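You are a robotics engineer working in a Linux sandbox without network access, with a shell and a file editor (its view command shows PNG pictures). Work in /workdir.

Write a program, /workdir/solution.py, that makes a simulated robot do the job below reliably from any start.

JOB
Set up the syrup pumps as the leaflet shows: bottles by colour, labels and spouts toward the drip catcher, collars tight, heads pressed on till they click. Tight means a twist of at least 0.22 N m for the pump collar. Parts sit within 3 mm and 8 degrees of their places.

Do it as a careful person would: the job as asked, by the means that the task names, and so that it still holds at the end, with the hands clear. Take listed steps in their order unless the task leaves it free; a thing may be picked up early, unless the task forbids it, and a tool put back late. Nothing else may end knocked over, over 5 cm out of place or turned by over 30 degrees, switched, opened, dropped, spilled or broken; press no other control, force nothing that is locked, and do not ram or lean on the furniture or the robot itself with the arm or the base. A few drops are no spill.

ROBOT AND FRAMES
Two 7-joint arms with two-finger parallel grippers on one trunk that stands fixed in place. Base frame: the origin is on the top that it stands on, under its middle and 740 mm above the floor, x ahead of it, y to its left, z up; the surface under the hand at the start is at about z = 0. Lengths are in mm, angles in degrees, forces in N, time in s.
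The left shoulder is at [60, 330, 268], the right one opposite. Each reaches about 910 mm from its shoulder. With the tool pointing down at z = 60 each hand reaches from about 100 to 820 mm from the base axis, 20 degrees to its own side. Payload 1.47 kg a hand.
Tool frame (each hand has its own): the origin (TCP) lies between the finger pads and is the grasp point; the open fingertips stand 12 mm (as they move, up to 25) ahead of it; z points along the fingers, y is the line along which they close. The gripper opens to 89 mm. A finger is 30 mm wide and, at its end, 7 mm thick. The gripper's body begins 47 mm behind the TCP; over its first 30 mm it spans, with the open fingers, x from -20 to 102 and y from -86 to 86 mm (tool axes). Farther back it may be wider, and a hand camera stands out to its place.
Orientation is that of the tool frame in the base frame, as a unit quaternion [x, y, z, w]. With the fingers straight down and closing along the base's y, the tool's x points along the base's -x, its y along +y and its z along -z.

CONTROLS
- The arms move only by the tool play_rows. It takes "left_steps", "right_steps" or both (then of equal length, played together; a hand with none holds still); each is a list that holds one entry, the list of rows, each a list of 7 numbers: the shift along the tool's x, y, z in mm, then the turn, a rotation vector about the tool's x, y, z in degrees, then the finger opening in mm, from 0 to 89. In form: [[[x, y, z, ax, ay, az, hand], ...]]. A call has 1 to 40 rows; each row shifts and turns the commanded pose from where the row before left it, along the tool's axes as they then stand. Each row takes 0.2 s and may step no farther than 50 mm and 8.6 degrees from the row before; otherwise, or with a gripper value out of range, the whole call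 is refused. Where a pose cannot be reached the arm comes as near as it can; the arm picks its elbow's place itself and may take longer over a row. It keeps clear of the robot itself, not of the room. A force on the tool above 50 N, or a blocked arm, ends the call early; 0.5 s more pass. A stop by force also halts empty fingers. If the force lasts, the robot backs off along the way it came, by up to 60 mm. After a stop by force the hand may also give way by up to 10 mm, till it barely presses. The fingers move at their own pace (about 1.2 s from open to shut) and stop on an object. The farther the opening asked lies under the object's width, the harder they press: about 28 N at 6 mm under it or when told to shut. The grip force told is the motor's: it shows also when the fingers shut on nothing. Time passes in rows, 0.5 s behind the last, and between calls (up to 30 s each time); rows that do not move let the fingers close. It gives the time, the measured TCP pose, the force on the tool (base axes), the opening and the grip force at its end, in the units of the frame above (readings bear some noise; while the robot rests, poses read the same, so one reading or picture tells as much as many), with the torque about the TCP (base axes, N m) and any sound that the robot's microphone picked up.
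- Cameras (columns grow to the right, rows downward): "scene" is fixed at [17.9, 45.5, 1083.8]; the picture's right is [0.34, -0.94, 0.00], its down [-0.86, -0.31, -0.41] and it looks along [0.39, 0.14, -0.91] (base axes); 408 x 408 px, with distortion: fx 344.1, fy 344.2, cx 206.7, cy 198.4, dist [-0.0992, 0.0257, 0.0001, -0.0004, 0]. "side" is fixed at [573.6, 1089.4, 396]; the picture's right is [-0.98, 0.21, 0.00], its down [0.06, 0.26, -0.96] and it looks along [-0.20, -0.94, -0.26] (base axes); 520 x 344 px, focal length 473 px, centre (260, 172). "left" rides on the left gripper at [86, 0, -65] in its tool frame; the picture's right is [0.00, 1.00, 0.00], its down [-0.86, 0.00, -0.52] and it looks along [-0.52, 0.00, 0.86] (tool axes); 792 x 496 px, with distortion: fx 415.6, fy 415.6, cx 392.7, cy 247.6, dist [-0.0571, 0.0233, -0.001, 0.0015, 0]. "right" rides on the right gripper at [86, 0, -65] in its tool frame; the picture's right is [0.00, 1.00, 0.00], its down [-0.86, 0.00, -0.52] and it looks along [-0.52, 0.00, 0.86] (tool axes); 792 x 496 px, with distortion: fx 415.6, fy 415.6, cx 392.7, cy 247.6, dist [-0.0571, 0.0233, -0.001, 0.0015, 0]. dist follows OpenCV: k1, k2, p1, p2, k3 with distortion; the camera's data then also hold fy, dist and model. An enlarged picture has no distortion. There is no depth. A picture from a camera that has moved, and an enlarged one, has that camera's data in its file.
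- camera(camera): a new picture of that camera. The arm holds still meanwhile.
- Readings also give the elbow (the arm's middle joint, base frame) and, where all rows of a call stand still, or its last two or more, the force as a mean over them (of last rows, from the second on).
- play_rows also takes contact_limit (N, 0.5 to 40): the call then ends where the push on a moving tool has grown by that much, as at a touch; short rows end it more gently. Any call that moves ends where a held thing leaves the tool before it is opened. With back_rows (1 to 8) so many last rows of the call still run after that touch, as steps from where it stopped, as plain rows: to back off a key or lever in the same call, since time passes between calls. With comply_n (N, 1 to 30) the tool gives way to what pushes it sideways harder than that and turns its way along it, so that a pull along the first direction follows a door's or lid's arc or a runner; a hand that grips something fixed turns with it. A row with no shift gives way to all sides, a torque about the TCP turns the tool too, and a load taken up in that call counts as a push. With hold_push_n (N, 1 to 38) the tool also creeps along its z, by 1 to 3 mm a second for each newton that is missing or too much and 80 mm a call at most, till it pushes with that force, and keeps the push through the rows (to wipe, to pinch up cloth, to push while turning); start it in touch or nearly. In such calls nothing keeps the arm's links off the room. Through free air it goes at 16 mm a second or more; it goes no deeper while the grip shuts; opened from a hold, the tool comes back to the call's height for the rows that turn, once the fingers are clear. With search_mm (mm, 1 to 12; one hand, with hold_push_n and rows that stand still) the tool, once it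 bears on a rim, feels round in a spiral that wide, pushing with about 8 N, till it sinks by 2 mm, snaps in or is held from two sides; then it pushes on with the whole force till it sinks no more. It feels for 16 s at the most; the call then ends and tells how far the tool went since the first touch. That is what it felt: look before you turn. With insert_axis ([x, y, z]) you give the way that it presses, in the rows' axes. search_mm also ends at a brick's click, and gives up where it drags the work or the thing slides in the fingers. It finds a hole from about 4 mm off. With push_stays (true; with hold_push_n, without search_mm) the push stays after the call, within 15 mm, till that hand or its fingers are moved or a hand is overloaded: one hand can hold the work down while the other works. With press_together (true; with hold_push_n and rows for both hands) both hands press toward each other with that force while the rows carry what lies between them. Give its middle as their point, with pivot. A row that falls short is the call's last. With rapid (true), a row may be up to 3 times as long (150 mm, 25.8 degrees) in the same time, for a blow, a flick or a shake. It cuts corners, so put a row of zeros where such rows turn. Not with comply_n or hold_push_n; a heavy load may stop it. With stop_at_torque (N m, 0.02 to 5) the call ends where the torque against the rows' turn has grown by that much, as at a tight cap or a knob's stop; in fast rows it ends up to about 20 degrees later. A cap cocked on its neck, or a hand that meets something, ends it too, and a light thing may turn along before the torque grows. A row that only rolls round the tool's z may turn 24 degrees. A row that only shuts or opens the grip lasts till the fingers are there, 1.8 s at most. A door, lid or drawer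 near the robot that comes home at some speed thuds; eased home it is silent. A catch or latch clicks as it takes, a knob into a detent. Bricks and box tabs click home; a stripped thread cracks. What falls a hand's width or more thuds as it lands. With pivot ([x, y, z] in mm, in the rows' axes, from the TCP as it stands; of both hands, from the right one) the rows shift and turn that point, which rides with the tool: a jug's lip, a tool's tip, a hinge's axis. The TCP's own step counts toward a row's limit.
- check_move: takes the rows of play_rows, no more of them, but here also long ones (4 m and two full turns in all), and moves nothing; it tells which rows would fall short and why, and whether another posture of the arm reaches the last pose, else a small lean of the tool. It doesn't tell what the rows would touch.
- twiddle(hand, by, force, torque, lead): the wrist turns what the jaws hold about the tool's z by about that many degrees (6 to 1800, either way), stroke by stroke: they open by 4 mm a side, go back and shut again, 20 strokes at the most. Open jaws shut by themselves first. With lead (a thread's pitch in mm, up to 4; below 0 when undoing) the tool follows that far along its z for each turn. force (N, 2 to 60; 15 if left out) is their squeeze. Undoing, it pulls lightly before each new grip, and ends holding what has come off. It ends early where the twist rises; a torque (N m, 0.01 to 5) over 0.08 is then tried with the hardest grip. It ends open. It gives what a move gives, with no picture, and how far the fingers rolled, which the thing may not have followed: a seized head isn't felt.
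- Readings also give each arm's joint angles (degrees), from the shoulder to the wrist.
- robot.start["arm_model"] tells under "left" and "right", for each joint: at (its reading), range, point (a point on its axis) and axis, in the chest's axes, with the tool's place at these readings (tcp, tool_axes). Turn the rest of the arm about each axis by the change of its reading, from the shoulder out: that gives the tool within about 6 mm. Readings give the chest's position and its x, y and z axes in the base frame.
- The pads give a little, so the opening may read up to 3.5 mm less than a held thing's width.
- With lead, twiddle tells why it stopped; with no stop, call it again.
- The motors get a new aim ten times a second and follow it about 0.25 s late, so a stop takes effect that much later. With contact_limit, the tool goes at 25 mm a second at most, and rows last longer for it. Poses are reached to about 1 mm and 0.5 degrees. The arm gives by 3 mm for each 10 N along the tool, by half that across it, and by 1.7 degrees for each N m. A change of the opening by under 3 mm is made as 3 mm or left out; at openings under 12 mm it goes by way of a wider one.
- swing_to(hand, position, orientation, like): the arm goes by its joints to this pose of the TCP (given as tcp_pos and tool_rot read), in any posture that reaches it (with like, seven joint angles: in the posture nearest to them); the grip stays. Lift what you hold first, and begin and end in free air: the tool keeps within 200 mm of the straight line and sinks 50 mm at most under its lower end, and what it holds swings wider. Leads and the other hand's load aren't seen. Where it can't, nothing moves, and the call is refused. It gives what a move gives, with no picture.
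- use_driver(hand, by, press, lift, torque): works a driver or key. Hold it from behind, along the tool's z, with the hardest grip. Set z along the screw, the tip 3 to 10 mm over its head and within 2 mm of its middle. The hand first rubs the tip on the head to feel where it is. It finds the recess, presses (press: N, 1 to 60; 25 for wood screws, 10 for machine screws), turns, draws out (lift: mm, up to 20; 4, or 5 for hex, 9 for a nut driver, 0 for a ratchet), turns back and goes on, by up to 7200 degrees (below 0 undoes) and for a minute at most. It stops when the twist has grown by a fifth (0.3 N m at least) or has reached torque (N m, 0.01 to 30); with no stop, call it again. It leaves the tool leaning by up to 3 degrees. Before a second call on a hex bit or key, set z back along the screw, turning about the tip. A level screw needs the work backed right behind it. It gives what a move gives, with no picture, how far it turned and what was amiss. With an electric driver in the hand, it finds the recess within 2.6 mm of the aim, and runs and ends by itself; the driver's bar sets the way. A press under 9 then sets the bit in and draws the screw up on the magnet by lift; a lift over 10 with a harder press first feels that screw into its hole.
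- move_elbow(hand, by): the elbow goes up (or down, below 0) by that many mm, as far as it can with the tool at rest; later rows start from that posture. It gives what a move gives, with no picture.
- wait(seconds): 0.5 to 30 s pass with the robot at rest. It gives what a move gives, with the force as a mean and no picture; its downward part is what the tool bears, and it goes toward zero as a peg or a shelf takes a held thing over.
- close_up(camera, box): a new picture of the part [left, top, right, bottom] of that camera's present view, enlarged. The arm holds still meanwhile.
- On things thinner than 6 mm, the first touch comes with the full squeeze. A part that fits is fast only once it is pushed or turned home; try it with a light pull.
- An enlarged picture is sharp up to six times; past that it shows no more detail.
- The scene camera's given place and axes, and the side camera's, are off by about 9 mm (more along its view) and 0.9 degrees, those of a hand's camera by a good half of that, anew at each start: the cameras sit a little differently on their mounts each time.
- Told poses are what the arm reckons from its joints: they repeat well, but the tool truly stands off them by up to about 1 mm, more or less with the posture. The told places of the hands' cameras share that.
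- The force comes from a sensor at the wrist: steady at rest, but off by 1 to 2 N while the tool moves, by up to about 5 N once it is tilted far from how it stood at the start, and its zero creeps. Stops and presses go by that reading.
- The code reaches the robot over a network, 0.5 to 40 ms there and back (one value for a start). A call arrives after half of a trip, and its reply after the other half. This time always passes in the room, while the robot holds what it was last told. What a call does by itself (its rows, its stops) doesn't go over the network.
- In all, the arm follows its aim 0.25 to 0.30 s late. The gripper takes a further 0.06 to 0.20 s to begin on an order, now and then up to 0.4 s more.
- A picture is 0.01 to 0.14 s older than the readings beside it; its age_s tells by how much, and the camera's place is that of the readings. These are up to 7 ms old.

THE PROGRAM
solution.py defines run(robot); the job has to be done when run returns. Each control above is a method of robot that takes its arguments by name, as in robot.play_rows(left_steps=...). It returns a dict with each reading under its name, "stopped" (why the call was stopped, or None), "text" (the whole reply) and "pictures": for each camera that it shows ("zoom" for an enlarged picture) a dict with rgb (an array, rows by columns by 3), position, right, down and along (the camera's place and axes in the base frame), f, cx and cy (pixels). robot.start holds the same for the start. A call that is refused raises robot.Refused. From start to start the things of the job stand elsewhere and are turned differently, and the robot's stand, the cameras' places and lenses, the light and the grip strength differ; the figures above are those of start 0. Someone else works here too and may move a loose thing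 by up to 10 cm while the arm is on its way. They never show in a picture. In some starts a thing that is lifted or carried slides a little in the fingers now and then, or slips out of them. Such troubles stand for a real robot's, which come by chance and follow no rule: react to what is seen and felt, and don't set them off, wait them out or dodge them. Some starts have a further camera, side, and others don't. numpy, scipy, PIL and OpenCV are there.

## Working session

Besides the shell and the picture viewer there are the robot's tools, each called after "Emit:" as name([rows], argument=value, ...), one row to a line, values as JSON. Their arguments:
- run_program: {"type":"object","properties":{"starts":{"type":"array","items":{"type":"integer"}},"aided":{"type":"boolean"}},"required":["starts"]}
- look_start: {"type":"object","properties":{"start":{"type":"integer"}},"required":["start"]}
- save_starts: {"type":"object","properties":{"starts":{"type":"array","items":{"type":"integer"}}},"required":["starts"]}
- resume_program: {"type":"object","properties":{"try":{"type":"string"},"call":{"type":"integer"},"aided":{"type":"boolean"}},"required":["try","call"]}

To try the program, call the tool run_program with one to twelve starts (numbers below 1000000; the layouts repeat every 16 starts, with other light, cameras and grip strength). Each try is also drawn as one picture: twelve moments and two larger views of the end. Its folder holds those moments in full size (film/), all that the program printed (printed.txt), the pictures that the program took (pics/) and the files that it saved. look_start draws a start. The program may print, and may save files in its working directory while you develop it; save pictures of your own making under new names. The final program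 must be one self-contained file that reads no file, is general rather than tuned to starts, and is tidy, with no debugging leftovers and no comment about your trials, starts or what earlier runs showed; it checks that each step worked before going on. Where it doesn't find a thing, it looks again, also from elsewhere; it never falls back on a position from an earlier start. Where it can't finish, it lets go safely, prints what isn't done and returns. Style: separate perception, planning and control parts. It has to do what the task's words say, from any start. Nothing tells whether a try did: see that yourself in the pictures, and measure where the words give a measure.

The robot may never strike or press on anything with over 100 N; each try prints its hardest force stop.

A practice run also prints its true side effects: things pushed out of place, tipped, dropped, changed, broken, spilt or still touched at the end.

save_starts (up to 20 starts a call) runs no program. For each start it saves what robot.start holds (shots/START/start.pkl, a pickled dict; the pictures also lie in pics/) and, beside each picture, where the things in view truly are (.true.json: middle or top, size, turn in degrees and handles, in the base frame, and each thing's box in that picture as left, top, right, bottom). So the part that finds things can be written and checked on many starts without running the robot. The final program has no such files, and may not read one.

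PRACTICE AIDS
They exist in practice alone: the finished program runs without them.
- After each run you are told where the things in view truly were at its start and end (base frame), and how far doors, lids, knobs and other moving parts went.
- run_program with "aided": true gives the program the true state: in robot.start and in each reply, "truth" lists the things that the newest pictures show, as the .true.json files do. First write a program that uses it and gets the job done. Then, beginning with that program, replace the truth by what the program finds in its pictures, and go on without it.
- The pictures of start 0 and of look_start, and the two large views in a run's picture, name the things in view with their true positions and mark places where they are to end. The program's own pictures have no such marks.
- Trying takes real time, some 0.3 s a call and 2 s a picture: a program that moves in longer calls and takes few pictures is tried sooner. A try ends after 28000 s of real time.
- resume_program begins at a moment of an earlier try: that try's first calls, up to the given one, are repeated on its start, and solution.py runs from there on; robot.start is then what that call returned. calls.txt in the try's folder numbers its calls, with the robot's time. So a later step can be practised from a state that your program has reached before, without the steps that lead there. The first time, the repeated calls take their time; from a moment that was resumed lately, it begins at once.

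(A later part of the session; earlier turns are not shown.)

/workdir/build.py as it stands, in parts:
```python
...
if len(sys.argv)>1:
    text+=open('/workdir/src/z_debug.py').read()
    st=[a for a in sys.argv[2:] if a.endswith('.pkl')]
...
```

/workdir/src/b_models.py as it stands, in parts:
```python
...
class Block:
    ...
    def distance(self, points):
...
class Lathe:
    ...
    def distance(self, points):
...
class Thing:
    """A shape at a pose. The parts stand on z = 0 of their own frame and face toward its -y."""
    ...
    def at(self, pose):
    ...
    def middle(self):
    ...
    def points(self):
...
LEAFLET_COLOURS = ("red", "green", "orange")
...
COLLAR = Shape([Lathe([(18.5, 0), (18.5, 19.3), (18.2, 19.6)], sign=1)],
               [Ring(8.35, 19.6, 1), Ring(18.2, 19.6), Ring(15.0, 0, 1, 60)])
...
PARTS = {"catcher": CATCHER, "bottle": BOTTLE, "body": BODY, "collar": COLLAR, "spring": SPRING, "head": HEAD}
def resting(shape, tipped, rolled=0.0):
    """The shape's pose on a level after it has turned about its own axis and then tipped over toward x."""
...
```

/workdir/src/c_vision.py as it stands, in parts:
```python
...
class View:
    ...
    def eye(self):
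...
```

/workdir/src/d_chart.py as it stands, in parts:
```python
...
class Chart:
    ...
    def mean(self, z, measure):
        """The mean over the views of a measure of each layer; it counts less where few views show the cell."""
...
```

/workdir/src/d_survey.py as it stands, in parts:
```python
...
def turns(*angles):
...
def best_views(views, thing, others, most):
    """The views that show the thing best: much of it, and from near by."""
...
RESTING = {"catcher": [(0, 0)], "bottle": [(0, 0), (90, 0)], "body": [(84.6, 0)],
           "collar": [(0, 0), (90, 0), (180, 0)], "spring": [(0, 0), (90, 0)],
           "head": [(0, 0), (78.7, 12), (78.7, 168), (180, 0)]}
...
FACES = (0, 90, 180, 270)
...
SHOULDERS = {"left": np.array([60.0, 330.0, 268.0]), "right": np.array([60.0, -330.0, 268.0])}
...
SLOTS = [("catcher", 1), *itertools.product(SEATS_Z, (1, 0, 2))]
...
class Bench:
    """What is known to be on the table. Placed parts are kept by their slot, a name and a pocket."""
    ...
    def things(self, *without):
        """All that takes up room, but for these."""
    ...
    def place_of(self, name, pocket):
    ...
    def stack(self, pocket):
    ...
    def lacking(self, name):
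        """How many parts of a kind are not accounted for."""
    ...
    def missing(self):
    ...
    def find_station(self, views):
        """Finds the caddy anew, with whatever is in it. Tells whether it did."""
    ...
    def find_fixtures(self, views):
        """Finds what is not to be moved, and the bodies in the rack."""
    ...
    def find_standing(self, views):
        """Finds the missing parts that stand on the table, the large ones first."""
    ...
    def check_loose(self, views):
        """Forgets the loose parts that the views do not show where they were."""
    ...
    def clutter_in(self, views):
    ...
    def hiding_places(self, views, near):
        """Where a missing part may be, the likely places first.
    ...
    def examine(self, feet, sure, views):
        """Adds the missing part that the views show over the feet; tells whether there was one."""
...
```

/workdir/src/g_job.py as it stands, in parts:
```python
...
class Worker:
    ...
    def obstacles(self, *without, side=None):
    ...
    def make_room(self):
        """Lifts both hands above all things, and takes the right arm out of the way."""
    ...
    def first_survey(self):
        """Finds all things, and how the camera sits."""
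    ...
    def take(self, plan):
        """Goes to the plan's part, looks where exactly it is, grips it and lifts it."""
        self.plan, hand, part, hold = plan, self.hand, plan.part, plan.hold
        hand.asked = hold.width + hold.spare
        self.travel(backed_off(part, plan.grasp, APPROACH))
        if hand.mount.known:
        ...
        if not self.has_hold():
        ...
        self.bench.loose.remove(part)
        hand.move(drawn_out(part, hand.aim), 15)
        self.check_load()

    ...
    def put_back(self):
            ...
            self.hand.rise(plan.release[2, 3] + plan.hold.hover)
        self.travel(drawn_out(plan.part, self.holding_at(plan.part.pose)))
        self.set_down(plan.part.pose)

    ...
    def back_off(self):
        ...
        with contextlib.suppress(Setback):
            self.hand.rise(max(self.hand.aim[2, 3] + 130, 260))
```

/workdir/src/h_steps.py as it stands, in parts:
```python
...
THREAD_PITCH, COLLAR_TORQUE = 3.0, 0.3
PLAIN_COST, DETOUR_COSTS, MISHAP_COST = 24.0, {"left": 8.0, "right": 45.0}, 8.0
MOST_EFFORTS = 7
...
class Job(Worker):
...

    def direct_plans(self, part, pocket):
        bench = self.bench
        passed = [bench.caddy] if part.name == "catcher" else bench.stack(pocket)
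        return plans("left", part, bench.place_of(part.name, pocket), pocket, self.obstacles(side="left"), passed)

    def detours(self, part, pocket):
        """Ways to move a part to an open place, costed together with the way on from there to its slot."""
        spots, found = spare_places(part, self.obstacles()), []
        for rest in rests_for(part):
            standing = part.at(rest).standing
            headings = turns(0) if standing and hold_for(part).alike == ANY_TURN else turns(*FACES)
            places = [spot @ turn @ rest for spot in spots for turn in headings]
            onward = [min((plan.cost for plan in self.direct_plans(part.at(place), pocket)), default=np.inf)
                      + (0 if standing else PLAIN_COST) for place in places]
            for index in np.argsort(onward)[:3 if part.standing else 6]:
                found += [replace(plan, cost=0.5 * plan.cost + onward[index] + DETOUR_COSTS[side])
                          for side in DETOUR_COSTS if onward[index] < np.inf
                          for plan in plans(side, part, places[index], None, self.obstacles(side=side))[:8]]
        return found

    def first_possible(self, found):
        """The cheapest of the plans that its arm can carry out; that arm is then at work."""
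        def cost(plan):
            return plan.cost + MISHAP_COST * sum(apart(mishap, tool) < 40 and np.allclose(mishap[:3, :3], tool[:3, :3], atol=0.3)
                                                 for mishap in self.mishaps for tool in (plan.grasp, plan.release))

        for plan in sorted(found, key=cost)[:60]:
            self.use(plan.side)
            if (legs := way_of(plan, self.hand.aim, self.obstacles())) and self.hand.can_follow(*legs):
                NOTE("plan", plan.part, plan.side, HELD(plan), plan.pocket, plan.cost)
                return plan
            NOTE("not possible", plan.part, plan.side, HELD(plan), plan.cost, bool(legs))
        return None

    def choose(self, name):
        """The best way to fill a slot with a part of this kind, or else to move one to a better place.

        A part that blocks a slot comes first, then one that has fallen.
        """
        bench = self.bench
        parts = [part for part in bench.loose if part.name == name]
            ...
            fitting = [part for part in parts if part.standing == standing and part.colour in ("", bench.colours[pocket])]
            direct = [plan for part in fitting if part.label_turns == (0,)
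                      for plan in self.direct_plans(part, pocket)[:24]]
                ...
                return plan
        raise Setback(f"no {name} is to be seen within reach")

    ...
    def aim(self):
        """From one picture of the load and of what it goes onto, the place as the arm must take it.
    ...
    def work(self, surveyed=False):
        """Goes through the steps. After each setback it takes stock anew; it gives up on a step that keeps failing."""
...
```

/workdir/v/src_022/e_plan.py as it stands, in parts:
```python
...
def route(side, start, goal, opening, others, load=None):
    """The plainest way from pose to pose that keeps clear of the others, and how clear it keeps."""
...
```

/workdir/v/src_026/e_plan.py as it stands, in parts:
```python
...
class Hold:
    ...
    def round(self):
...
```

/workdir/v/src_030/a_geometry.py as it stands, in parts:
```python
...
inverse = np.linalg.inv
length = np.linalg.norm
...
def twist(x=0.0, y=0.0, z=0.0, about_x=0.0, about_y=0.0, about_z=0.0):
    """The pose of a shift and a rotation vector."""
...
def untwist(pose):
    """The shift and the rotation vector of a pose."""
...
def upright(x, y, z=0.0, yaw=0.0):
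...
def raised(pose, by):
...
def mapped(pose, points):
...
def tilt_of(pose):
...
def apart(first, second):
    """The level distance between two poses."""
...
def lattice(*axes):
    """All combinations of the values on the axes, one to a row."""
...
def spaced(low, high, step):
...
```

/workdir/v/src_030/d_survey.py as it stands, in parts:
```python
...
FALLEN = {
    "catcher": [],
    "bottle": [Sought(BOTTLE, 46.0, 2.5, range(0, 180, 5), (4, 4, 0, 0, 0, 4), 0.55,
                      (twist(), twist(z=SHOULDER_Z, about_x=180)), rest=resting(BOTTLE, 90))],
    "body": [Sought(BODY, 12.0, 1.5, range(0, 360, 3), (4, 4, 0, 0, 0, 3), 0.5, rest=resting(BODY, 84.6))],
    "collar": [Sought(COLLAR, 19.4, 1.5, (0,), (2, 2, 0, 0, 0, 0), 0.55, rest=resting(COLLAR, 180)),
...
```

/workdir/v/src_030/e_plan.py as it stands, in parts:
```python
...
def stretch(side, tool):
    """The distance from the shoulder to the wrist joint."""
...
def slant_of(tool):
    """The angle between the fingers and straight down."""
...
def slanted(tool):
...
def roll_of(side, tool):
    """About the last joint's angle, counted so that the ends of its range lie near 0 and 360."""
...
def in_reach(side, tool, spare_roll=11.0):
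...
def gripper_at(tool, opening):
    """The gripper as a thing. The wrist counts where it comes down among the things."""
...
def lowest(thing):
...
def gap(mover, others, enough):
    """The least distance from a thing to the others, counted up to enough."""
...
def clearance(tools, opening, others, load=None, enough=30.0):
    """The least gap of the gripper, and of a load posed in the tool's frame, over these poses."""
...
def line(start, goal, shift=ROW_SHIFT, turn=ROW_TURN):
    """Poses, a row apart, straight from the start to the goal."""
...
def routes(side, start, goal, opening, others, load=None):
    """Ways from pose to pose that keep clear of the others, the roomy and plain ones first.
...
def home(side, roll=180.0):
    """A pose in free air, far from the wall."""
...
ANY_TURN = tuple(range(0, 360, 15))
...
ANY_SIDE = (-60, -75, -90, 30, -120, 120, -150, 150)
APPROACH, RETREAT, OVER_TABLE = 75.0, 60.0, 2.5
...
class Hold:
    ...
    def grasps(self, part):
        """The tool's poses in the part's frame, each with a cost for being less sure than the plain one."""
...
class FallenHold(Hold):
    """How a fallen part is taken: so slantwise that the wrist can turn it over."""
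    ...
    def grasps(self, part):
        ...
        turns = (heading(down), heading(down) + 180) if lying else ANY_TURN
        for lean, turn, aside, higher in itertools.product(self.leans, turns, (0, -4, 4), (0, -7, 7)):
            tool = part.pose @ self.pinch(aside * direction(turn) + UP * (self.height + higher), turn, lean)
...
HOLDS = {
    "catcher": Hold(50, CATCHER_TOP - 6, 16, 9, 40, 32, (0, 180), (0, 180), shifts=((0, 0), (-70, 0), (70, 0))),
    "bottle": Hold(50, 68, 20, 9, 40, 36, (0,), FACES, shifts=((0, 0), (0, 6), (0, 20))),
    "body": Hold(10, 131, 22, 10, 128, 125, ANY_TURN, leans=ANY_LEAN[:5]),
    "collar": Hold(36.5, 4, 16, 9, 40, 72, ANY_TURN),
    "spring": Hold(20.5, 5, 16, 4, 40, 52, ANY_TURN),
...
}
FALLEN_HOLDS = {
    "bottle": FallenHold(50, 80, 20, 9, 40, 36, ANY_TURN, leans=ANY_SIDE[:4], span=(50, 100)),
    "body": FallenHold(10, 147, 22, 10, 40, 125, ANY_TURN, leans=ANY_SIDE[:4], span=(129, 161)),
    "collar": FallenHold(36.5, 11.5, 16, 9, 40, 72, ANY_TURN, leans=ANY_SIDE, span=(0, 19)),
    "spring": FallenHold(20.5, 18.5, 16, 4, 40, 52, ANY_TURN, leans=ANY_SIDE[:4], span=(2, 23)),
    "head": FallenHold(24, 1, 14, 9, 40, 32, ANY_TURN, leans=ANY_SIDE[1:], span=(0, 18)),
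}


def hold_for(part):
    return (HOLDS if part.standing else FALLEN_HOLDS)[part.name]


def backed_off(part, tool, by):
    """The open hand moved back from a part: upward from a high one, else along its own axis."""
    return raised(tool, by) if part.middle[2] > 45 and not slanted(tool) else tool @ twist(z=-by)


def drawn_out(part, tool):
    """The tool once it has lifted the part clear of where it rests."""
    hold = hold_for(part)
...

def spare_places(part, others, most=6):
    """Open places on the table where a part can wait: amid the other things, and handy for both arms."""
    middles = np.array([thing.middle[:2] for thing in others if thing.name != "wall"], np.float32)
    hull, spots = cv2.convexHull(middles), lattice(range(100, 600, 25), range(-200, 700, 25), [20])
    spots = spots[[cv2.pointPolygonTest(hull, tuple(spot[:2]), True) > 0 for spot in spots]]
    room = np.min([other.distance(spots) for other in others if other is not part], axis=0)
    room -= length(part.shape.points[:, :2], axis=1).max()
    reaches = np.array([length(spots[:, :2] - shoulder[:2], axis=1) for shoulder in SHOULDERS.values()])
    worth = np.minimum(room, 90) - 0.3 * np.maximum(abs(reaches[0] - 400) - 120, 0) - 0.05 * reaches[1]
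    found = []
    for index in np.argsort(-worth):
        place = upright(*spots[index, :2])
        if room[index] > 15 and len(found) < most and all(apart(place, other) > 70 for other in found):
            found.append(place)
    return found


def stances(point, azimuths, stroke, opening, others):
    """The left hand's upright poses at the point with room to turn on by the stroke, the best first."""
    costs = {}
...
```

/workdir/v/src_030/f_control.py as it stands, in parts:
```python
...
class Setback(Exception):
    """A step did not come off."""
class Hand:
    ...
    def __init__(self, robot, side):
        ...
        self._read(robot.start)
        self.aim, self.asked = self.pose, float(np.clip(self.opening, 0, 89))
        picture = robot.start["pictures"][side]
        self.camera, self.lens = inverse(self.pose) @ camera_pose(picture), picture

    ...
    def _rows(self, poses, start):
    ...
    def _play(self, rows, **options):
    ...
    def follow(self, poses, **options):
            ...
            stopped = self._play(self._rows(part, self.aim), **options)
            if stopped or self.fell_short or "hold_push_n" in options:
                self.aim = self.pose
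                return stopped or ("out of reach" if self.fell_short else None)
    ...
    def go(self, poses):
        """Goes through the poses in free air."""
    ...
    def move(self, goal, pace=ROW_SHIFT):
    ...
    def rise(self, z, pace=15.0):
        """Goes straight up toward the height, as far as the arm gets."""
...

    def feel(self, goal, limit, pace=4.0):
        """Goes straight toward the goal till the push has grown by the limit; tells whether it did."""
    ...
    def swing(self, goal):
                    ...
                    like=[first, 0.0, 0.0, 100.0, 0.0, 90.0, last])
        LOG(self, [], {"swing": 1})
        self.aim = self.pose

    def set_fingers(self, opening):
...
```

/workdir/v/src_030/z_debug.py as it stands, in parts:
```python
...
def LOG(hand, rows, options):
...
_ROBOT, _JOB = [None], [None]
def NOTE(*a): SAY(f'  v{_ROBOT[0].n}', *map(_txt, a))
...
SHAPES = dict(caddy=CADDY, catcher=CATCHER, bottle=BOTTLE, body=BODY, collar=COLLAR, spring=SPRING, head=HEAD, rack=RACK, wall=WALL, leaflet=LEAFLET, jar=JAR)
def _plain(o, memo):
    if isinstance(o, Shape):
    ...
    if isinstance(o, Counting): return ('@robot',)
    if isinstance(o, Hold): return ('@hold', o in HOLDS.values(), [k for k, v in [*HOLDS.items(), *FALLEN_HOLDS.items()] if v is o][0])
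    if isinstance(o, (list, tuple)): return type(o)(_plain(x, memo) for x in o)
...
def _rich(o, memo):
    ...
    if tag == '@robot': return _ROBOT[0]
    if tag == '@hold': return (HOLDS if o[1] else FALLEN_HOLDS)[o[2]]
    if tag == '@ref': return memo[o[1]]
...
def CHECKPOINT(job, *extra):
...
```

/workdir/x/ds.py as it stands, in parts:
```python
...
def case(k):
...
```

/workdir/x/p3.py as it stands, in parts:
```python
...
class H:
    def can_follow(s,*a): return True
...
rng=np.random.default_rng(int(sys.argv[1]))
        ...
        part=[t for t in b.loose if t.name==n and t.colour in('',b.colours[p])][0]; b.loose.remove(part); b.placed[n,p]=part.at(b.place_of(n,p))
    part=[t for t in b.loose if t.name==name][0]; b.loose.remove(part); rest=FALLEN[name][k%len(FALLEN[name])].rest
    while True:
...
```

```bash
cd /workdir; cp -r src v/src_031pre; python3 - <<'EOF'
import re
def sub(f,a,b,n=1):
    s=open(f).read(); assert s.count(a)>=1,(f,a); open(f,'w').write(s.replace(a,b) if n==0 else s.replace(a,b,n))
def between(f,a,b,new):
    s=open(f).read(); i=s.index(a); j=s.index(b,i); open(f,'w').write(s[:i]+new+s[j:])
P='src/e_plan.py'
between(P,'FALLEN_HOLDS = {','def backed_off','''FALLEN_HOLDS = {
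    "bottle": FallenHold(50, 80, 20, 9, 40, 36, ANY_TURN, leans=ANY_SIDE[:4], span=(50, 100)),
    "body": FallenHold(10, 147, 22, 10, 40, 125, ANY_TURN, leans=ANY_SIDE[:4], span=(129, 161)),
    "collar": FallenHold(36.5, 11.5, 16, 9, 40, 72, ANY_TURN, leans=ANY_SIDE, span=(0, 19)),
    "spring": FallenHold(20.5, 18.5, 16, 4, 40, 52, ANY_TURN, leans=ANY_SIDE[:4], span=(2, 23)),
    "head": FallenHold(24, 1, 14, 9, 40, 32, ANY_TURN, leans=ANY_SIDE[1:], span=(0, 18)),
}
# Where a fallen part can also be taken just to lay it down elsewhere.
SHIFTING_HOLDS = {
    "bottle": [FallenHold(50, 50, 20, 9, 40, 36, ANY_TURN, leans=ANY_SIDE[1:3] + (-105,), span=(10, 100))],
    "body": [FallenHold(19.3, 94, 16, 8, 60, 40, ANY_TURN, leans=ANY_SIDE[:3] + (-105, -120), span=(77, 111)),
             FallenHold(6.1, 58, 20, 6, 60, 40, ANY_TURN, leans=ANY_SIDE[:3] + (-105, -120), span=(30, 75))],
}


def hold_for(part):
    return (HOLDS if part.standing else FALLEN_HOLDS)[part.name]


''')
between(P,'def drawn_out','def spare_places','''def drawn_out(part, hold, tool):
    """The tool once it has lifted the part clear of where it rests."""
    if not part.standing or slanted(tool):
        return raised(tool, hold.lift)
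    return backed_off(part, tool, hold.hover if part.pose[2, 3] > 100 else hold.lift)


@dataclass
class Plan:
    """A way to move a part: the arm, the grasp in the part's frame, and the part's pose at the end."""
    part: Thing
    hold: Hold
    side: str
    held: np.ndarray
    cost: float
    place: np.ndarray = None
    pocket: int = None      # None if the place is on the table

    @property
    def grasp(self):
        return self.part.pose @ self.held

    @property
    def release(self):
        return self.place @ self.held


def tightness(gap_left):
    return 60 * np.exp(-gap_left / 5)


def slant_cost(tool):
    return 0.15 * max(slant_of(tool) - 36, 0)


def pick_cost(side, part, hold, tool, others):
    """What it costs to take the part with the tool at this pose; None if that can't be done."""
    way = [*(backed_off(part, tool, by) for by in (0, 25, 50, APPROACH)), drawn_out(part, hold, tool)]
    closed = gripper_at(tool, hold.width + 3)
    if (not all(in_reach(side, pose) for pose in (way[0], *way[-2:])) or lowest(closed) < 0.5
            or gap(closed, [part], 5.0) < 0):
        return None
    if (kept := clearance(way, hold.width + hold.spare, others, enough=25.0)) < 1:
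        return None
    return (tightness(kept) + slant_cost(tool) + 0.01 * abs(roll_of(side, tool) - 180)
            + 0.15 * max(max(stretch(side, pose) for pose in way[-2:]) - 590, 0))


def place_cost(side, hold, placed, tool, others):
    """What it costs to let a part go with the tool at this pose; None if that can't be done."""
    way = [tool, raised(tool, 30), backed_off(placed, tool, RETREAT), raised(tool, max(hold.hover, RETREAT))]
    if (slant_of(tool) > 95 or not all(in_reach(side, pose, 14.0) for pose in (way[0], *way[-2:]))
            or lowest(gripper_at(tool, hold.width)) < 0.5):
        return None
    if (kept := clearance(way, hold.width + 10, others, enough=20.0)) < 1:
        return None
    return (tightness(kept) + slant_cost(tool) + 0.15 * max(stretch(side, way[-1]) - 570, 0)
            + 0.1 * max(260 - stretch(side, tool), 0))


def picks(side, part, others, more_holds=()):
    """The ways in which this arm can take the part, as plans that have no place yet."""
    others = [other for other in others if other is not part]
    return [Plan(part, hold, side, held, doubt + cost) for hold in (hold_for(part), *more_holds)
            for held, doubt in hold.grasps(part)
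            if (cost := pick_cost(side, part, hold, part.pose @ held, others)) is not None]


def same_places(pick, place):
    """The poses that come to the same as the place. A part is laid on its side only with the jaws level."""
    if pick.part.at(place).standing:
        return [place @ spin for spin in turns(*pick.hold.alike)]
    spins = turns(*ANY_TURN) if HOLDS[pick.part.name].alike == ANY_TURN else turns(0)
    return [place @ spin for spin in spins if abs((place @ spin @ pick.held)[2, 1]) < 0.15]


def plans(taken, place, pocket, others):
    """The ways to go on from these picks to the place, best first."""
    found, ends = [], {}
    for pick in taken:
        around, ways = [other for other in others if other is not pick.part], []
        for pose in same_places(pick, place):
            end = pose @ pick.held
            if (key := (pick.hold, *np.round(end, 2).ravel())) not in ends:
                ends[key] = place_cost(pick.side, pick.hold, pick.part.at(pose), end, around)
            if ends[key] is not None:
                cost = pick.cost + ends[key] + 0.02 * abs(roll_of(pick.side, end) - roll_of(pick.side, pick.grasp))
                ways.append(replace(pick, cost=cost, place=pose, pocket=pocket))
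        found += sorted(ways, key=lambda plan: plan.cost)[:1 if pick.part.standing else None]
    return unlike(found)


def unlike(found):
    """The plans in the order of their costs, without those that differ little from a cheaper one."""
    kept = {}
    for plan in sorted(found, key=lambda plan: plan.cost):
        kept.setdefault(tuple(np.round(np.r_[plan.grasp[:3, :3].ravel(), plan.release[:3, :3].ravel(),
                                             plan.held[:2, 3] / 300], 1)), plan)
    return list(kept.values())


def way_of(plan, start, others):
    """The legs of the tool's whole way for a plan, or None if one of them has no clear route."""
    part, hold, tool, end = plan.part, plan.hold, plan.grasp, plan.release
    lifted, load = drawn_out(part, hold, tool), part.at(inverse(plan.held))
    there = next(routes(plan.side, start, backed_off(part, tool, APPROACH), hold.width + hold.spare, others), None)
    carry = there and next(routes(plan.side, lifted, raised(end, hold.hover), hold.width,
                                  [other for other in others if other is not part], load), None)
    return carry and [there, [tool], [lifted], carry, [end], [backed_off(part.at(plan.place), end, RETREAT)]]


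def lying_rests(part):
    """The ways in which a fallen part can be laid down: on its side, or as it lies now if it can't drop far."""
    rests = [resting(part.shape, *attitude) for attitude in RESTING[part.name] if 45 < attitude[0] < 135]
    present = twist(*-part.middle[:2], -lowest(part)) @ part.pose
    if part.middle[2] - lowest(part) < 20 and all(length(rest[2, :3] - present[2, :3]) > 0.1 for rest in rests):
        rests.append(present)
    return rests


''')
between(P,'def spare_places','def stances','''def spare_places(part, others, most=6):
    """Open places on the table where a part can wait: amid the other things, and handy for both arms."""
    middles = np.array([thing.middle[:2] for thing in others if thing.name != "wall"], np.float32)
    hull, spots = cv2.convexHull(middles), lattice(range(100, 600, 25), range(-200, 700, 25), [20])
    spots = spots[[cv2.pointPolygonTest(hull, tuple(spot[:2]), True) > 0 for spot in spots]]
    room = np.min([other.distance(spots) for other in others if other is not part], axis=0)
    room -= length(part.shape.points[:, :2], axis=1).max()
    reaches = np.array([length(spots[:, :2] - shoulder[:2], axis=1) for shoulder in SHOULDERS.values()])
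    worth = (np.minimum(room, 90 if part.standing else 150) - 0.3 * np.maximum(abs(reaches[0] - 400) - 120, 0)
             - 0.05 * reaches[1])
    found = []
    for index in np.argsort(-worth):
        place = upright(*spots[index, :2])
        if room[index] > 15 and len(found) < most and all(apart(place, other) > 70 for other in found):
            found.append(place)
    return found


''')
H='src/h_steps.py'
between(H,'    def direct_plans','    def first_possible','''    def direct_plans(self, part, pocket):
        bench = self.bench
        passed = [bench.caddy] if part.name == "catcher" else bench.stack(pocket)
        return plans(picks("left", part, self.obstacles(side="left")), bench.place_of(part.name, pocket), pocket,
                     self.obstacles(*passed, side="left"))

    def onward_cost(self, part, pocket):
        """The cost of the next move of a part that waits at an open place: to its slot, or onto its foot."""
        if goes_straight_in(part):
            found = self.direct_plans(part, pocket)
        else:
            others = self.obstacles(side="left")
            found = plans(picks("left", part, others), upright(*part.middle[:2]), None, others)
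        return found[0].cost if found else DEAD_END_COST

    def detours(self, part, pocket, rests):
        """Ways to move a part to an open place and rest it there, costed together with its next move."""
        self.bench.loose.remove(part)
        others = self.obstacles()
        places = [spot @ turn @ rest for spot in spare_places(part, others) for rest in rests
                  for turn in (turns(0) if part.at(rest).standing and hold_for(part).alike == ANY_TURN else turns(*FACES))]
        places = [place for place in places if gap(part.at(place), others, 12.0) >= 12]
        onward, found = [self.onward_cost(part.at(place), pocket) for place in places], []
        self.bench.loose.append(part)
        for side, extra in DETOUR_COSTS.items():
            others = self.obstacles(side=side)
            taken = picks(side, part, others, () if part.at(rests[0]).standing else SHIFTING_HOLDS.get(part.name, ()))
            for index in np.argsort(onward)[:3 if part.standing else 6]:
                if onward[index] < DEAD_END_COST or not part.standing:
                    found += [replace(plan, cost=0.5 * plan.cost + onward[index] + extra)
                              for plan in plans(taken, places[index], None, others)[:8]]
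        return found

    def options(self, parts, pocket):
        """Yields lists of plans for these parts: first the plain ways, then those with more steps."""
        direct = [plan for part in parts if goes_straight_in(part) and part.label_turns == (0,)
                  for plan in self.direct_plans(part, pocket)[:24]]
        yield [plan for plan in direct if plan.cost < PLAIN_COST]
        yield ([plan for plan in direct if plan.cost >= PLAIN_COST]
               + [plan for part in parts if part.name != "body" for plan in self.detours(part, pocket, [np.eye(4)])])
        yield [plan for part in parts if not part.standing for plan in self.detours(part, pocket, lying_rests(part))]

''')
between(H,'            direct = [plan for part in fitting if part.label_turns == (0,)','        raise Setback(f"no {name} is to be seen','''            for found in self.options(fitting, pocket):
                if plan := self.first_possible(found):
                    return plan
''')
sub(H,'PLAIN_COST, DETOUR_COSTS, MISHAP_COST = 24.0, {"left": 8.0, "right": 45.0}, 8.0','PLAIN_COST, DETOUR_COSTS, DEAD_END_COST, MISHAP_COST = 24.0, {"left": 8.0, "right": 45.0}, 250.0, 8.0')
sub(P,'def backed_off','''def goes_straight_in(part):
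    """A fallen part is stood on the table before it goes to its slot, but for a body, which can't stand."""
    return part.standing or part.name == "body"


def backed_off''')
G='src/g_job.py'
sub(G,'drawn_out(part, hand.aim)','drawn_out(part, hold, hand.aim)')
sub(G,'drawn_out(plan.part, self.holding_at','drawn_out(plan.part, plan.hold, self.holding_at')
sub(G,'''            self.hand.rise(max(self.hand.aim[2, 3] + 130, 260))''','''            self.hand.rise(max(self.hand.aim[2, 3] + 130, 260))
            self.hand.retrace(200.0)''')
F='src/f_control.py'
sub(F,'''        self.aim, self.asked = self.pose, float(np.clip(self.opening, 0, 89))
''','''        self.aim, self.asked = self.pose, float(np.clip(self.opening, 0, 89))
        self.trail = collections.deque(maxlen=200)      # the poses it last went through
''')
sub(F,'''            if stopped or self.fell_short or "hold_push_n" in options:
''','''            self.trail += part[:np.argmin([length(untwist(inverse(self.pose) @ pose)) for pose in part]) + 1]
            if stopped or self.fell_short or "hold_push_n" in options:
''')
sub(F,'''    def feel(self''','''    def retrace(self, z):
        """Goes back along the way it came till it is at this height."""
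        way = [self.aim]
        while self.trail and way[-1][2, 3] < z:
            way += line(way[-1], self.trail.pop(), 20.0)
        if len(way) > 1:
            self.go(way[1:])

    def feel(self''')
sub(F,'''        LOG(self, [], {"swing": 1})
''','''        LOG(self, [], {"swing": 1})
        self.trail.clear()
''')
D='src/z_debug.py'
sub(D,"""    if isinstance(o, Hold): return ('@hold', o in HOLDS.values(), [k for k, v in [*HOLDS.items(), *FALLEN_HOLDS.items()] if v is o][0])""","""    if isinstance(o, Hold): return ('@hold', _HOLDS.index(o))
    if isinstance(o, collections.deque): return ('@deque',)""")
sub(D,"""    if tag == '@hold': return (HOLDS if o[1] else FALLEN_HOLDS)[o[2]]""","""    if tag == '@hold': return _HOLDS[o[1]]
    if tag == '@deque': return collections.deque(maxlen=200)""")
sub(D,"def _plain(","_HOLDS = [*HOLDS.values(), *FALLEN_HOLDS.values(), *sum(SHIFTING_HOLDS.values(), [])]\ndef _plain(")
sub('x/p3.py',"rest=FALLEN[name][k%len(FALLEN[name])].rest","rs=[a for a in RESTING[name] if a[0]]; rest=resting(part.shape,*rs[k%len(rs)])")
EOF
python3 build.py dev; export OMP_NUM_THREADS=1; ls v/bench*; (timeout 560 python3 x/p3.py 5 body 6 > v/o1.txt 2>&1 &  timeout 560 python3 x/p3.py 4 spring,collar,head 3 > v/o2.txt 2>&1; wait); cat v/o1.txt v/o2.txt
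```

```text
2600 lines
v/bench0.pkl
v/bench1.pkl
v/bench10.pkl
v/bench11.pkl
v/bench12.pkl
v/bench13.pkl
v/bench14.pkl
v/bench15.pkl
v/bench2.pkl
v/bench3.pkl
v/bench4.pkl
v/bench5.pkl
v/bench6.pkl
v/bench7.pkl
v/bench8.pkl
v/bench9.pkl
body [560. 364.] tilt85 l c16 pick s5 r54 rel s5 r55 tilt85 | l c6 pick s25 r77 rel s60 r74 slot1 | 27s np0
body [509. 100.] tilt85 l c20 pick s10 r191 rel s10 r60 tilt85 | l c6 pick s25 r77 rel s60 r74 slot1 | 27s np0
body [542. 290.] tilt85 l c5 pick s55 r70 rel s30 r68 slot1 | 4s np0
body [727. 255.] tilt85 OTHER 68s np0
body [503. 163.] tilt85 OTHER 72s np0
body [522. 179.] tilt85 OTHER 73s np0
spring [458. 109.] tilt90 l c261 pick s0 r272 rel s0 r306 tilt90 | l c259 pick s0 r305 rel s0 r305 tilt90 | l c259 pick s0 r305 rel s0 r305 tilt90 | l c259 pick s0 r305 rel s0 r305 tilt90 | 105s np0
spring [511. 111.] tilt90 l c262 pick s0 r18 rel s0 r36 tilt90 | l c259 pick s0 r36 rel s0 r36 tilt90 | l c259 pick s0 r36 rel s0 r36 tilt90 | l c259 pick s0 r36 rel s0 r36 tilt90 | 109s np0
spring [457.  93.] tilt90 l c260 pick s0 r344 rel s0 r305 tilt90 | l c259 pick s0 r305 rel s0 r305 tilt90 | l c259 pick s0 r305 rel s0 r305 tilt90 | l c259 pick s0 r305 rel s0 r305 tilt90 | 113s np0
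collar [282.  81.] tilt90 l c37 pick s30 r111 rel s60 r180 tilt0 | 23s np0
collar [203. 163.] tilt180 l c53 pick s60 r340 rel s30 r90 tilt90 | l c15 pick s30 r219 rel s60 r180 tilt0 | 186s np0
collar [210. 167.] tilt90 l c19 pick s30 r128 rel s60 r180 tilt0 | 22s np0
```

```bash
cd /workdir; python3 - <<'EOF'
def sub(f,a,b,n=1):
    s=open(f).read(); assert s.count(a)>=1,(f,a); open(f,'w').write(s.replace(a,b) if n==0 else s.replace(a,b,n))
P='src/e_plan.py'
sub(P,"(0, -4, 4), (0, -7, 7)):","(0, -4, 4), spaced(-7, 7, 3.5)):")
sub(P,'"spring": FallenHold(20.5, 18.5,','"spring": FallenHold(20.5, 17.5,')
EOF
cat > x/q1.py <<'EOF'
"offline: survey pipeline on recorded views"
import sys; sys.path.insert(0,'/workdir'); sys.path.insert(0,'/workdir/x')
import dev
from dev import *
from ds import case
def note(*a):
    if a[0] in ('examined',): print('   ex',a[1].round(),a[2],a[3],[(n,m.pose[:3,3].round(),round(tilt_of(m.pose)),round(m.share,2)) for n,m in a[4]])
    elif a[0]=='gone': print('   gone',a[1].name,a[1].pose[:3,3].round(),round(a[2].share,2))
dev.NOTE=note
for k in sys.argv[1:]:
    c=case(k); b=Bench(); b.caddy=c['caddy']; b.colours=LEAFLET_COLOURS; t0=time.time()
    b.loose=[t for t in c['stock'] if t.name in PARTS]; b.fixtures=[t for t in c['stock'] if t.name not in PARTS]
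    first=[v for v in c['first'] if v.dist.any()]
    b.clutter=b.clutter_in(first)
    T=c['T']
    for n,p in SLOTS:
        pl=b.place_of(n,p); mid=mapped(pl,PARTS[n].middle*[0,0,1])
        if any(n in t['name'] and length(np.array(t['centre'][:2])-mid[:2])<(25 if n=='head' else 6) and abs(t['centre'][2]-mid[2])<6 for t in T): b.placed[n,p]=Thing(n,PARTS[n],pl)
    print('case',k,len(first),len(c['whole']),len(c['close']),'placed',len(b.placed),[(t['name'][5:],t['centre'],t['tilt']) for t in T if t['tilt']>3])
    views=c['whole'][:17]
    print('  station',b.find_station(views)); b.check_loose(views); b.find_fixtures(views); print('  missing',{n:b.lacking(n) for n in PARTS if b.lacking(n)},round(time.time()-t0))
    searched=[]
    while b.missing() and len(searched)<12:
        fresh=[(f,s) for f,s in b.hiding_places(views,b.caddy.pose) if all(length(f.mean(0)-c_)>12 for c_ in searched)]
        for f,s in fresh:
            searched.append(f.mean(0))
            far=best_views(views+c['close'],Thing('spot',COLLAR,upright(*searched[-1])),b.things(),3)
            if b.examine(f,s,far): print('   added',b.loose[-1].name); break
        else: break
    b.find_standing(views); print('  missing',b.missing(),round(time.time()-t0),flush=True)
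EOF
export OMP_NUM_THREADS=1; (timeout 560 python3 x/q1.py 21 22 25 16 30 > v/o1.txt 2>&1 &  timeout 560 python3 x/p3.py 4 spring,head 3 > v/o2.txt 2>&1; wait); cut -c1-250 v/o1.txt v/o2.txt
```

```text
case 21 16 16 1 placed 12 [('spring', [239.0, 231.0, 11.0], 90)]
  station True
   gone body [639. 269.  17.] 0.12
   gone body [678. 321.  17.] 0.06
   gone body [717. 373.  17.] 0.06
   gone bottle [593. 451.   0.] 0.07
   gone bottle [446. 448.  -0.] 0.01
   gone bottle [559. 532.  -0.] 0.03
   gone catcher [ 295. -148.    0.] 0.01
   gone collar [182. 138.   0.] 0.0
   gone collar [155. 250.   0.] 0.04
   gone collar [ 22. 100.  -0.] 0.07
   gone spring [521. 132.   0.] 0.26
   gone spring [257.  58.   0.] 0.0
   gone spring [265. 320.   0.] 0.01
  missing {'spring': 1} 19
   ex [242. 229.   0.] True 3 [('spring', array([232., 219.,  10.]), 90, 0.66)]
   added spring
  missing [] 23
case 22 16 16 6 placed 7 []
  station True
   gone body [712. 334.  17.] 0.04
   gone body [675. 280.  17.] 0.08
   gone body [749. 387.  17.] 0.05
   gone bottle [494. 362.   0.] 0.03
   gone bottle [613. 558.  -0.] 0.03
   gone bottle [819. 474.  -0.] 0.04
   gone catcher [ 347. -102.    0.] 0.0
   gone collar [303.  47.  -0.] 0.07
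  missing {'collar': 1} 15
   ex [337.  65.   0.] True 3 [('collar', array([333.,  67.,   0.]), 0, 0.89)]
   added collar
  missing [] 24
case 25 16 18 0 placed 13 []
  station True
   gone body [583. 302.  17.] 0.14
   gone body [645. 321.  17.] 0.08
   gone body [708. 339.  17.] 0.06
   gone bottle [378. 413.   0.] 0.03
   gone bottle [507. 402.  -0.] 0.06
   gone bottle [465. 581.  -0.] 0.03
   gone catcher [ 384. -267.    0.] 0.02
   gone head [ 193. -145.    0.] 0.32
   gone collar [ 115. -176.   -0.] 0.0
   gone collar [ 87. 160.   0.] 0.07
   gone collar [218.  48.   0.] 0.06
   gone spring [67. 43.  0.] 0.09
   gone spring [434. 199.   0.] 0.0
   gone spring [110. -72.   0.] 0.01
  missing {'head': 1} 19
   ex [ 184. -139.    0.] True 3 [('head', array([ 200., -150.,   12.]), 79, 0.72)]
   added head
  missing [] 45
case 16 16 20 0 placed 3 [(' bottle', [480.0, 390.0, 25.0], 90)]
  station True
   gone body [702. 416.  17.] 0.55
   gone bottle [325. 447.  -0.] 0.05
   gone bottle [450. 520.  -0.] 0.07
   gone bottle [547. 492.  -0.] 0.06
   gone catcher [ 349. -139.    0.] 0.02
  missing {'bottle': 1} 18
   ex [456. 386.   0.] True 3 [('bottle', array([440., 340.,  25.]), 90, 0.82)]
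   added bottle
  missing [] 37
case 30 16 16 2 placed 0 []
  station True
   gone catcher [ 305. -192.    0.] 0.03
  missing {'catcher': 1} 14
   ex [404.   9.   0.] True 3 [('catcher', array([409.,  16.,   0.]), 0, 0.88)]
   added catcher
  missing [] 43
spring [458. 109.] tilt90 l c34 pick s30 r255 rel s60 r218 tilt0 | 18s np0
spring [511. 111.] tilt90 l c20 pick s30 r24 rel s60 r180 tilt0 | 18s np0
spring [457.  93.] tilt90 l c24 pick s0 r344 rel s0 r215 tilt90 | l c16 pick s30 r208 rel s60 r218 tilt0 | 51s np0
head [274. -18.] tilt79 l c267 pick s4 r98 rel s4 r66 tilt79 | l c259 pick s4 r66 rel s4 r66 tilt79 | l c259 pick s4 r66 rel s4 r66 tilt79 | l c259 pick s4 r66 rel s4 r66 tilt79 | 78s np0
head [225.  81.] tilt79 l c260 pick s4 r283 rel s4 r245 tilt79 | l c259 pick s4 r245 rel s4 r245 tilt79 | l c259 pick s4 r245 rel s4 r245 tilt79 | l c259 pick s4 r245 rel s4 r245 tilt79 | 79s np0
```

```bash
cd /workdir; python3 - <<'EOF'
def sub(f,a,b,n=1):
    s=open(f).read(); assert s.count(a)>=1,(f,a); open(f,'w').write(s.replace(a,b) if n==0 else s.replace(a,b,n))
P='src/e_plan.py'
sub(P,'''    """A fallen part is stood on the table before it goes to its slot, but for a body, which can't stand."""
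    return part.standing or part.name == "body"''','''    """A fallen part is first stood on the table, if it can stand and the fingers let it reach the table."""
    return part.standing or part.name in ("body", "head")''')
sub('src/h_steps.py','''for part in parts if part.name != "body" for plan in self.detours(part, pocket, [np.eye(4)])])''','''for part in parts if part.name != "body" and (part.standing or not goes_straight_in(part))
                  for plan in self.detours(part, pocket, [np.eye(4)])])''')
EOF
cat > x/t31.py <<'EOF'

LAYOUT_AT = [(282,254),(425,92),(220,241),(444,183),(366,233),(395,207),(383,278),(379,199),(359,340),(287,169),(377,131),(360,251),(412,175),(472,135),(416,182),(457,172)]
def layout_of(job):
    return int(np.argmin(length(np.array(LAYOUT_AT) - job.bench.caddy.pose[:2, 3], axis=1)))
def arm_drops(job, drops):
    "drops: {number of placed parts: row}"
    travel = job.travel
    def dropping(goal):
        n = len(job.bench.placed)
        if job.load is None or n not in drops or job.hand.side != 'left' or not job.plan.part.standing:
            return travel(goal)
        hand = job.hand
        poses = next((p for p in itertools.islice(routes(hand.side, hand.aim, goal, hand.asked, job.obstacles(), job.load), 5) if hand.can_follow(p)), None)
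        if poses is None: return travel(goal)
        k = int(drops.pop(n) * min(len(poses), 20))
        poses = (poses + [poses[-1]] * 3)[:k + 3]
        rows = hand._rows(poses, hand.aim)
        for row in rows[k:]: row[6] = job.plan.hold.width + 14
        hand._play(rows); hand.aim = poses[-1]; hand.asked = rows[-1][6]
        NOTE('DROPPED', job.load.name, k, poses[k][:3, 3])
        raise Setback('injected drop')
    job.travel = dropping
def truth_note(job):
    NOTE('truth', [(t['name'], t['centre'], t['yaw'], t['tilt']) for t in _ROBOT[0].last.get('truth', [])])
def script(job, extra):
    if extra is None:
        job.make_room(); job.first_survey()
    k = layout_of(job); rng = np.random.default_rng(100 * SALT + k)
    drops = {first + int(rng.integers(3)): rng.random() for first, p in zip((1, 4, 7, 10, 13), ODDS) if rng.random() < p}
    if rng.random() < 0.25: drops[0] = rng.random()
    if k in QUIET or extra is not None: drops = {}
    NOTE('layout', k, sorted(drops.items()))
    plain = CHECKPOINT
    def checkpoint(job, *extra):
        t = job.__dict__.pop('travel', None); plain(job, *extra); job.travel = t
    globals()['CHECKPOINT'] = checkpoint
    arm_drops(job, drops)
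    job.work(True)
    job.travel(home(job.hand.side))
SALT, ODDS, QUIET = 1, (0.5, 0.8, 0.7, 0.7, 0.8), ()
EOF
export OMP_NUM_THREADS=1; (timeout 500 python3 x/p3.py 6 head 3 > v/o1.txt 2>&1 &  timeout 500 python3 x/p3.py 4 bottle,head 3 > v/o2.txt 2>&1; wait); cut -c1-250 v/o1.txt v/o2.txt; python3 build.py dev x/t31.py
```

```text
head [415. -14.] tilt79 r c55 pick s4 r273 rel s4 r297 tilt79 | l c9 pick s4 r50 rel s75 r37 slot1 | 99s np0
head [273.  27.] tilt79 r c56 pick s4 r240 rel s4 r295 tilt79 | l c9 pick s4 r45 rel s75 r34 slot1 | 104s np0
bottle [532. 541.] tilt90 l c23 pick s15 r184 rel s75 r70 tilt0 | 19s np0
bottle [539. 453.] tilt90 l c18 pick s15 r341 rel s15 r272 tilt90 | l c22 pick s30 r247 rel s60 r239 tilt0 | 107s np0
bottle [600. 448.] tilt90 l c22 pick s30 r36 rel s60 r60 tilt0 | 40s np0
head [225.  81.] tilt79 l c9 pick s4 r285 rel s75 r306 slot1 | 3s np0
head [199. 112.] tilt79 l c9 pick s4 r225 rel s75 r302 slot1 | 3s np0
2641 lines
```

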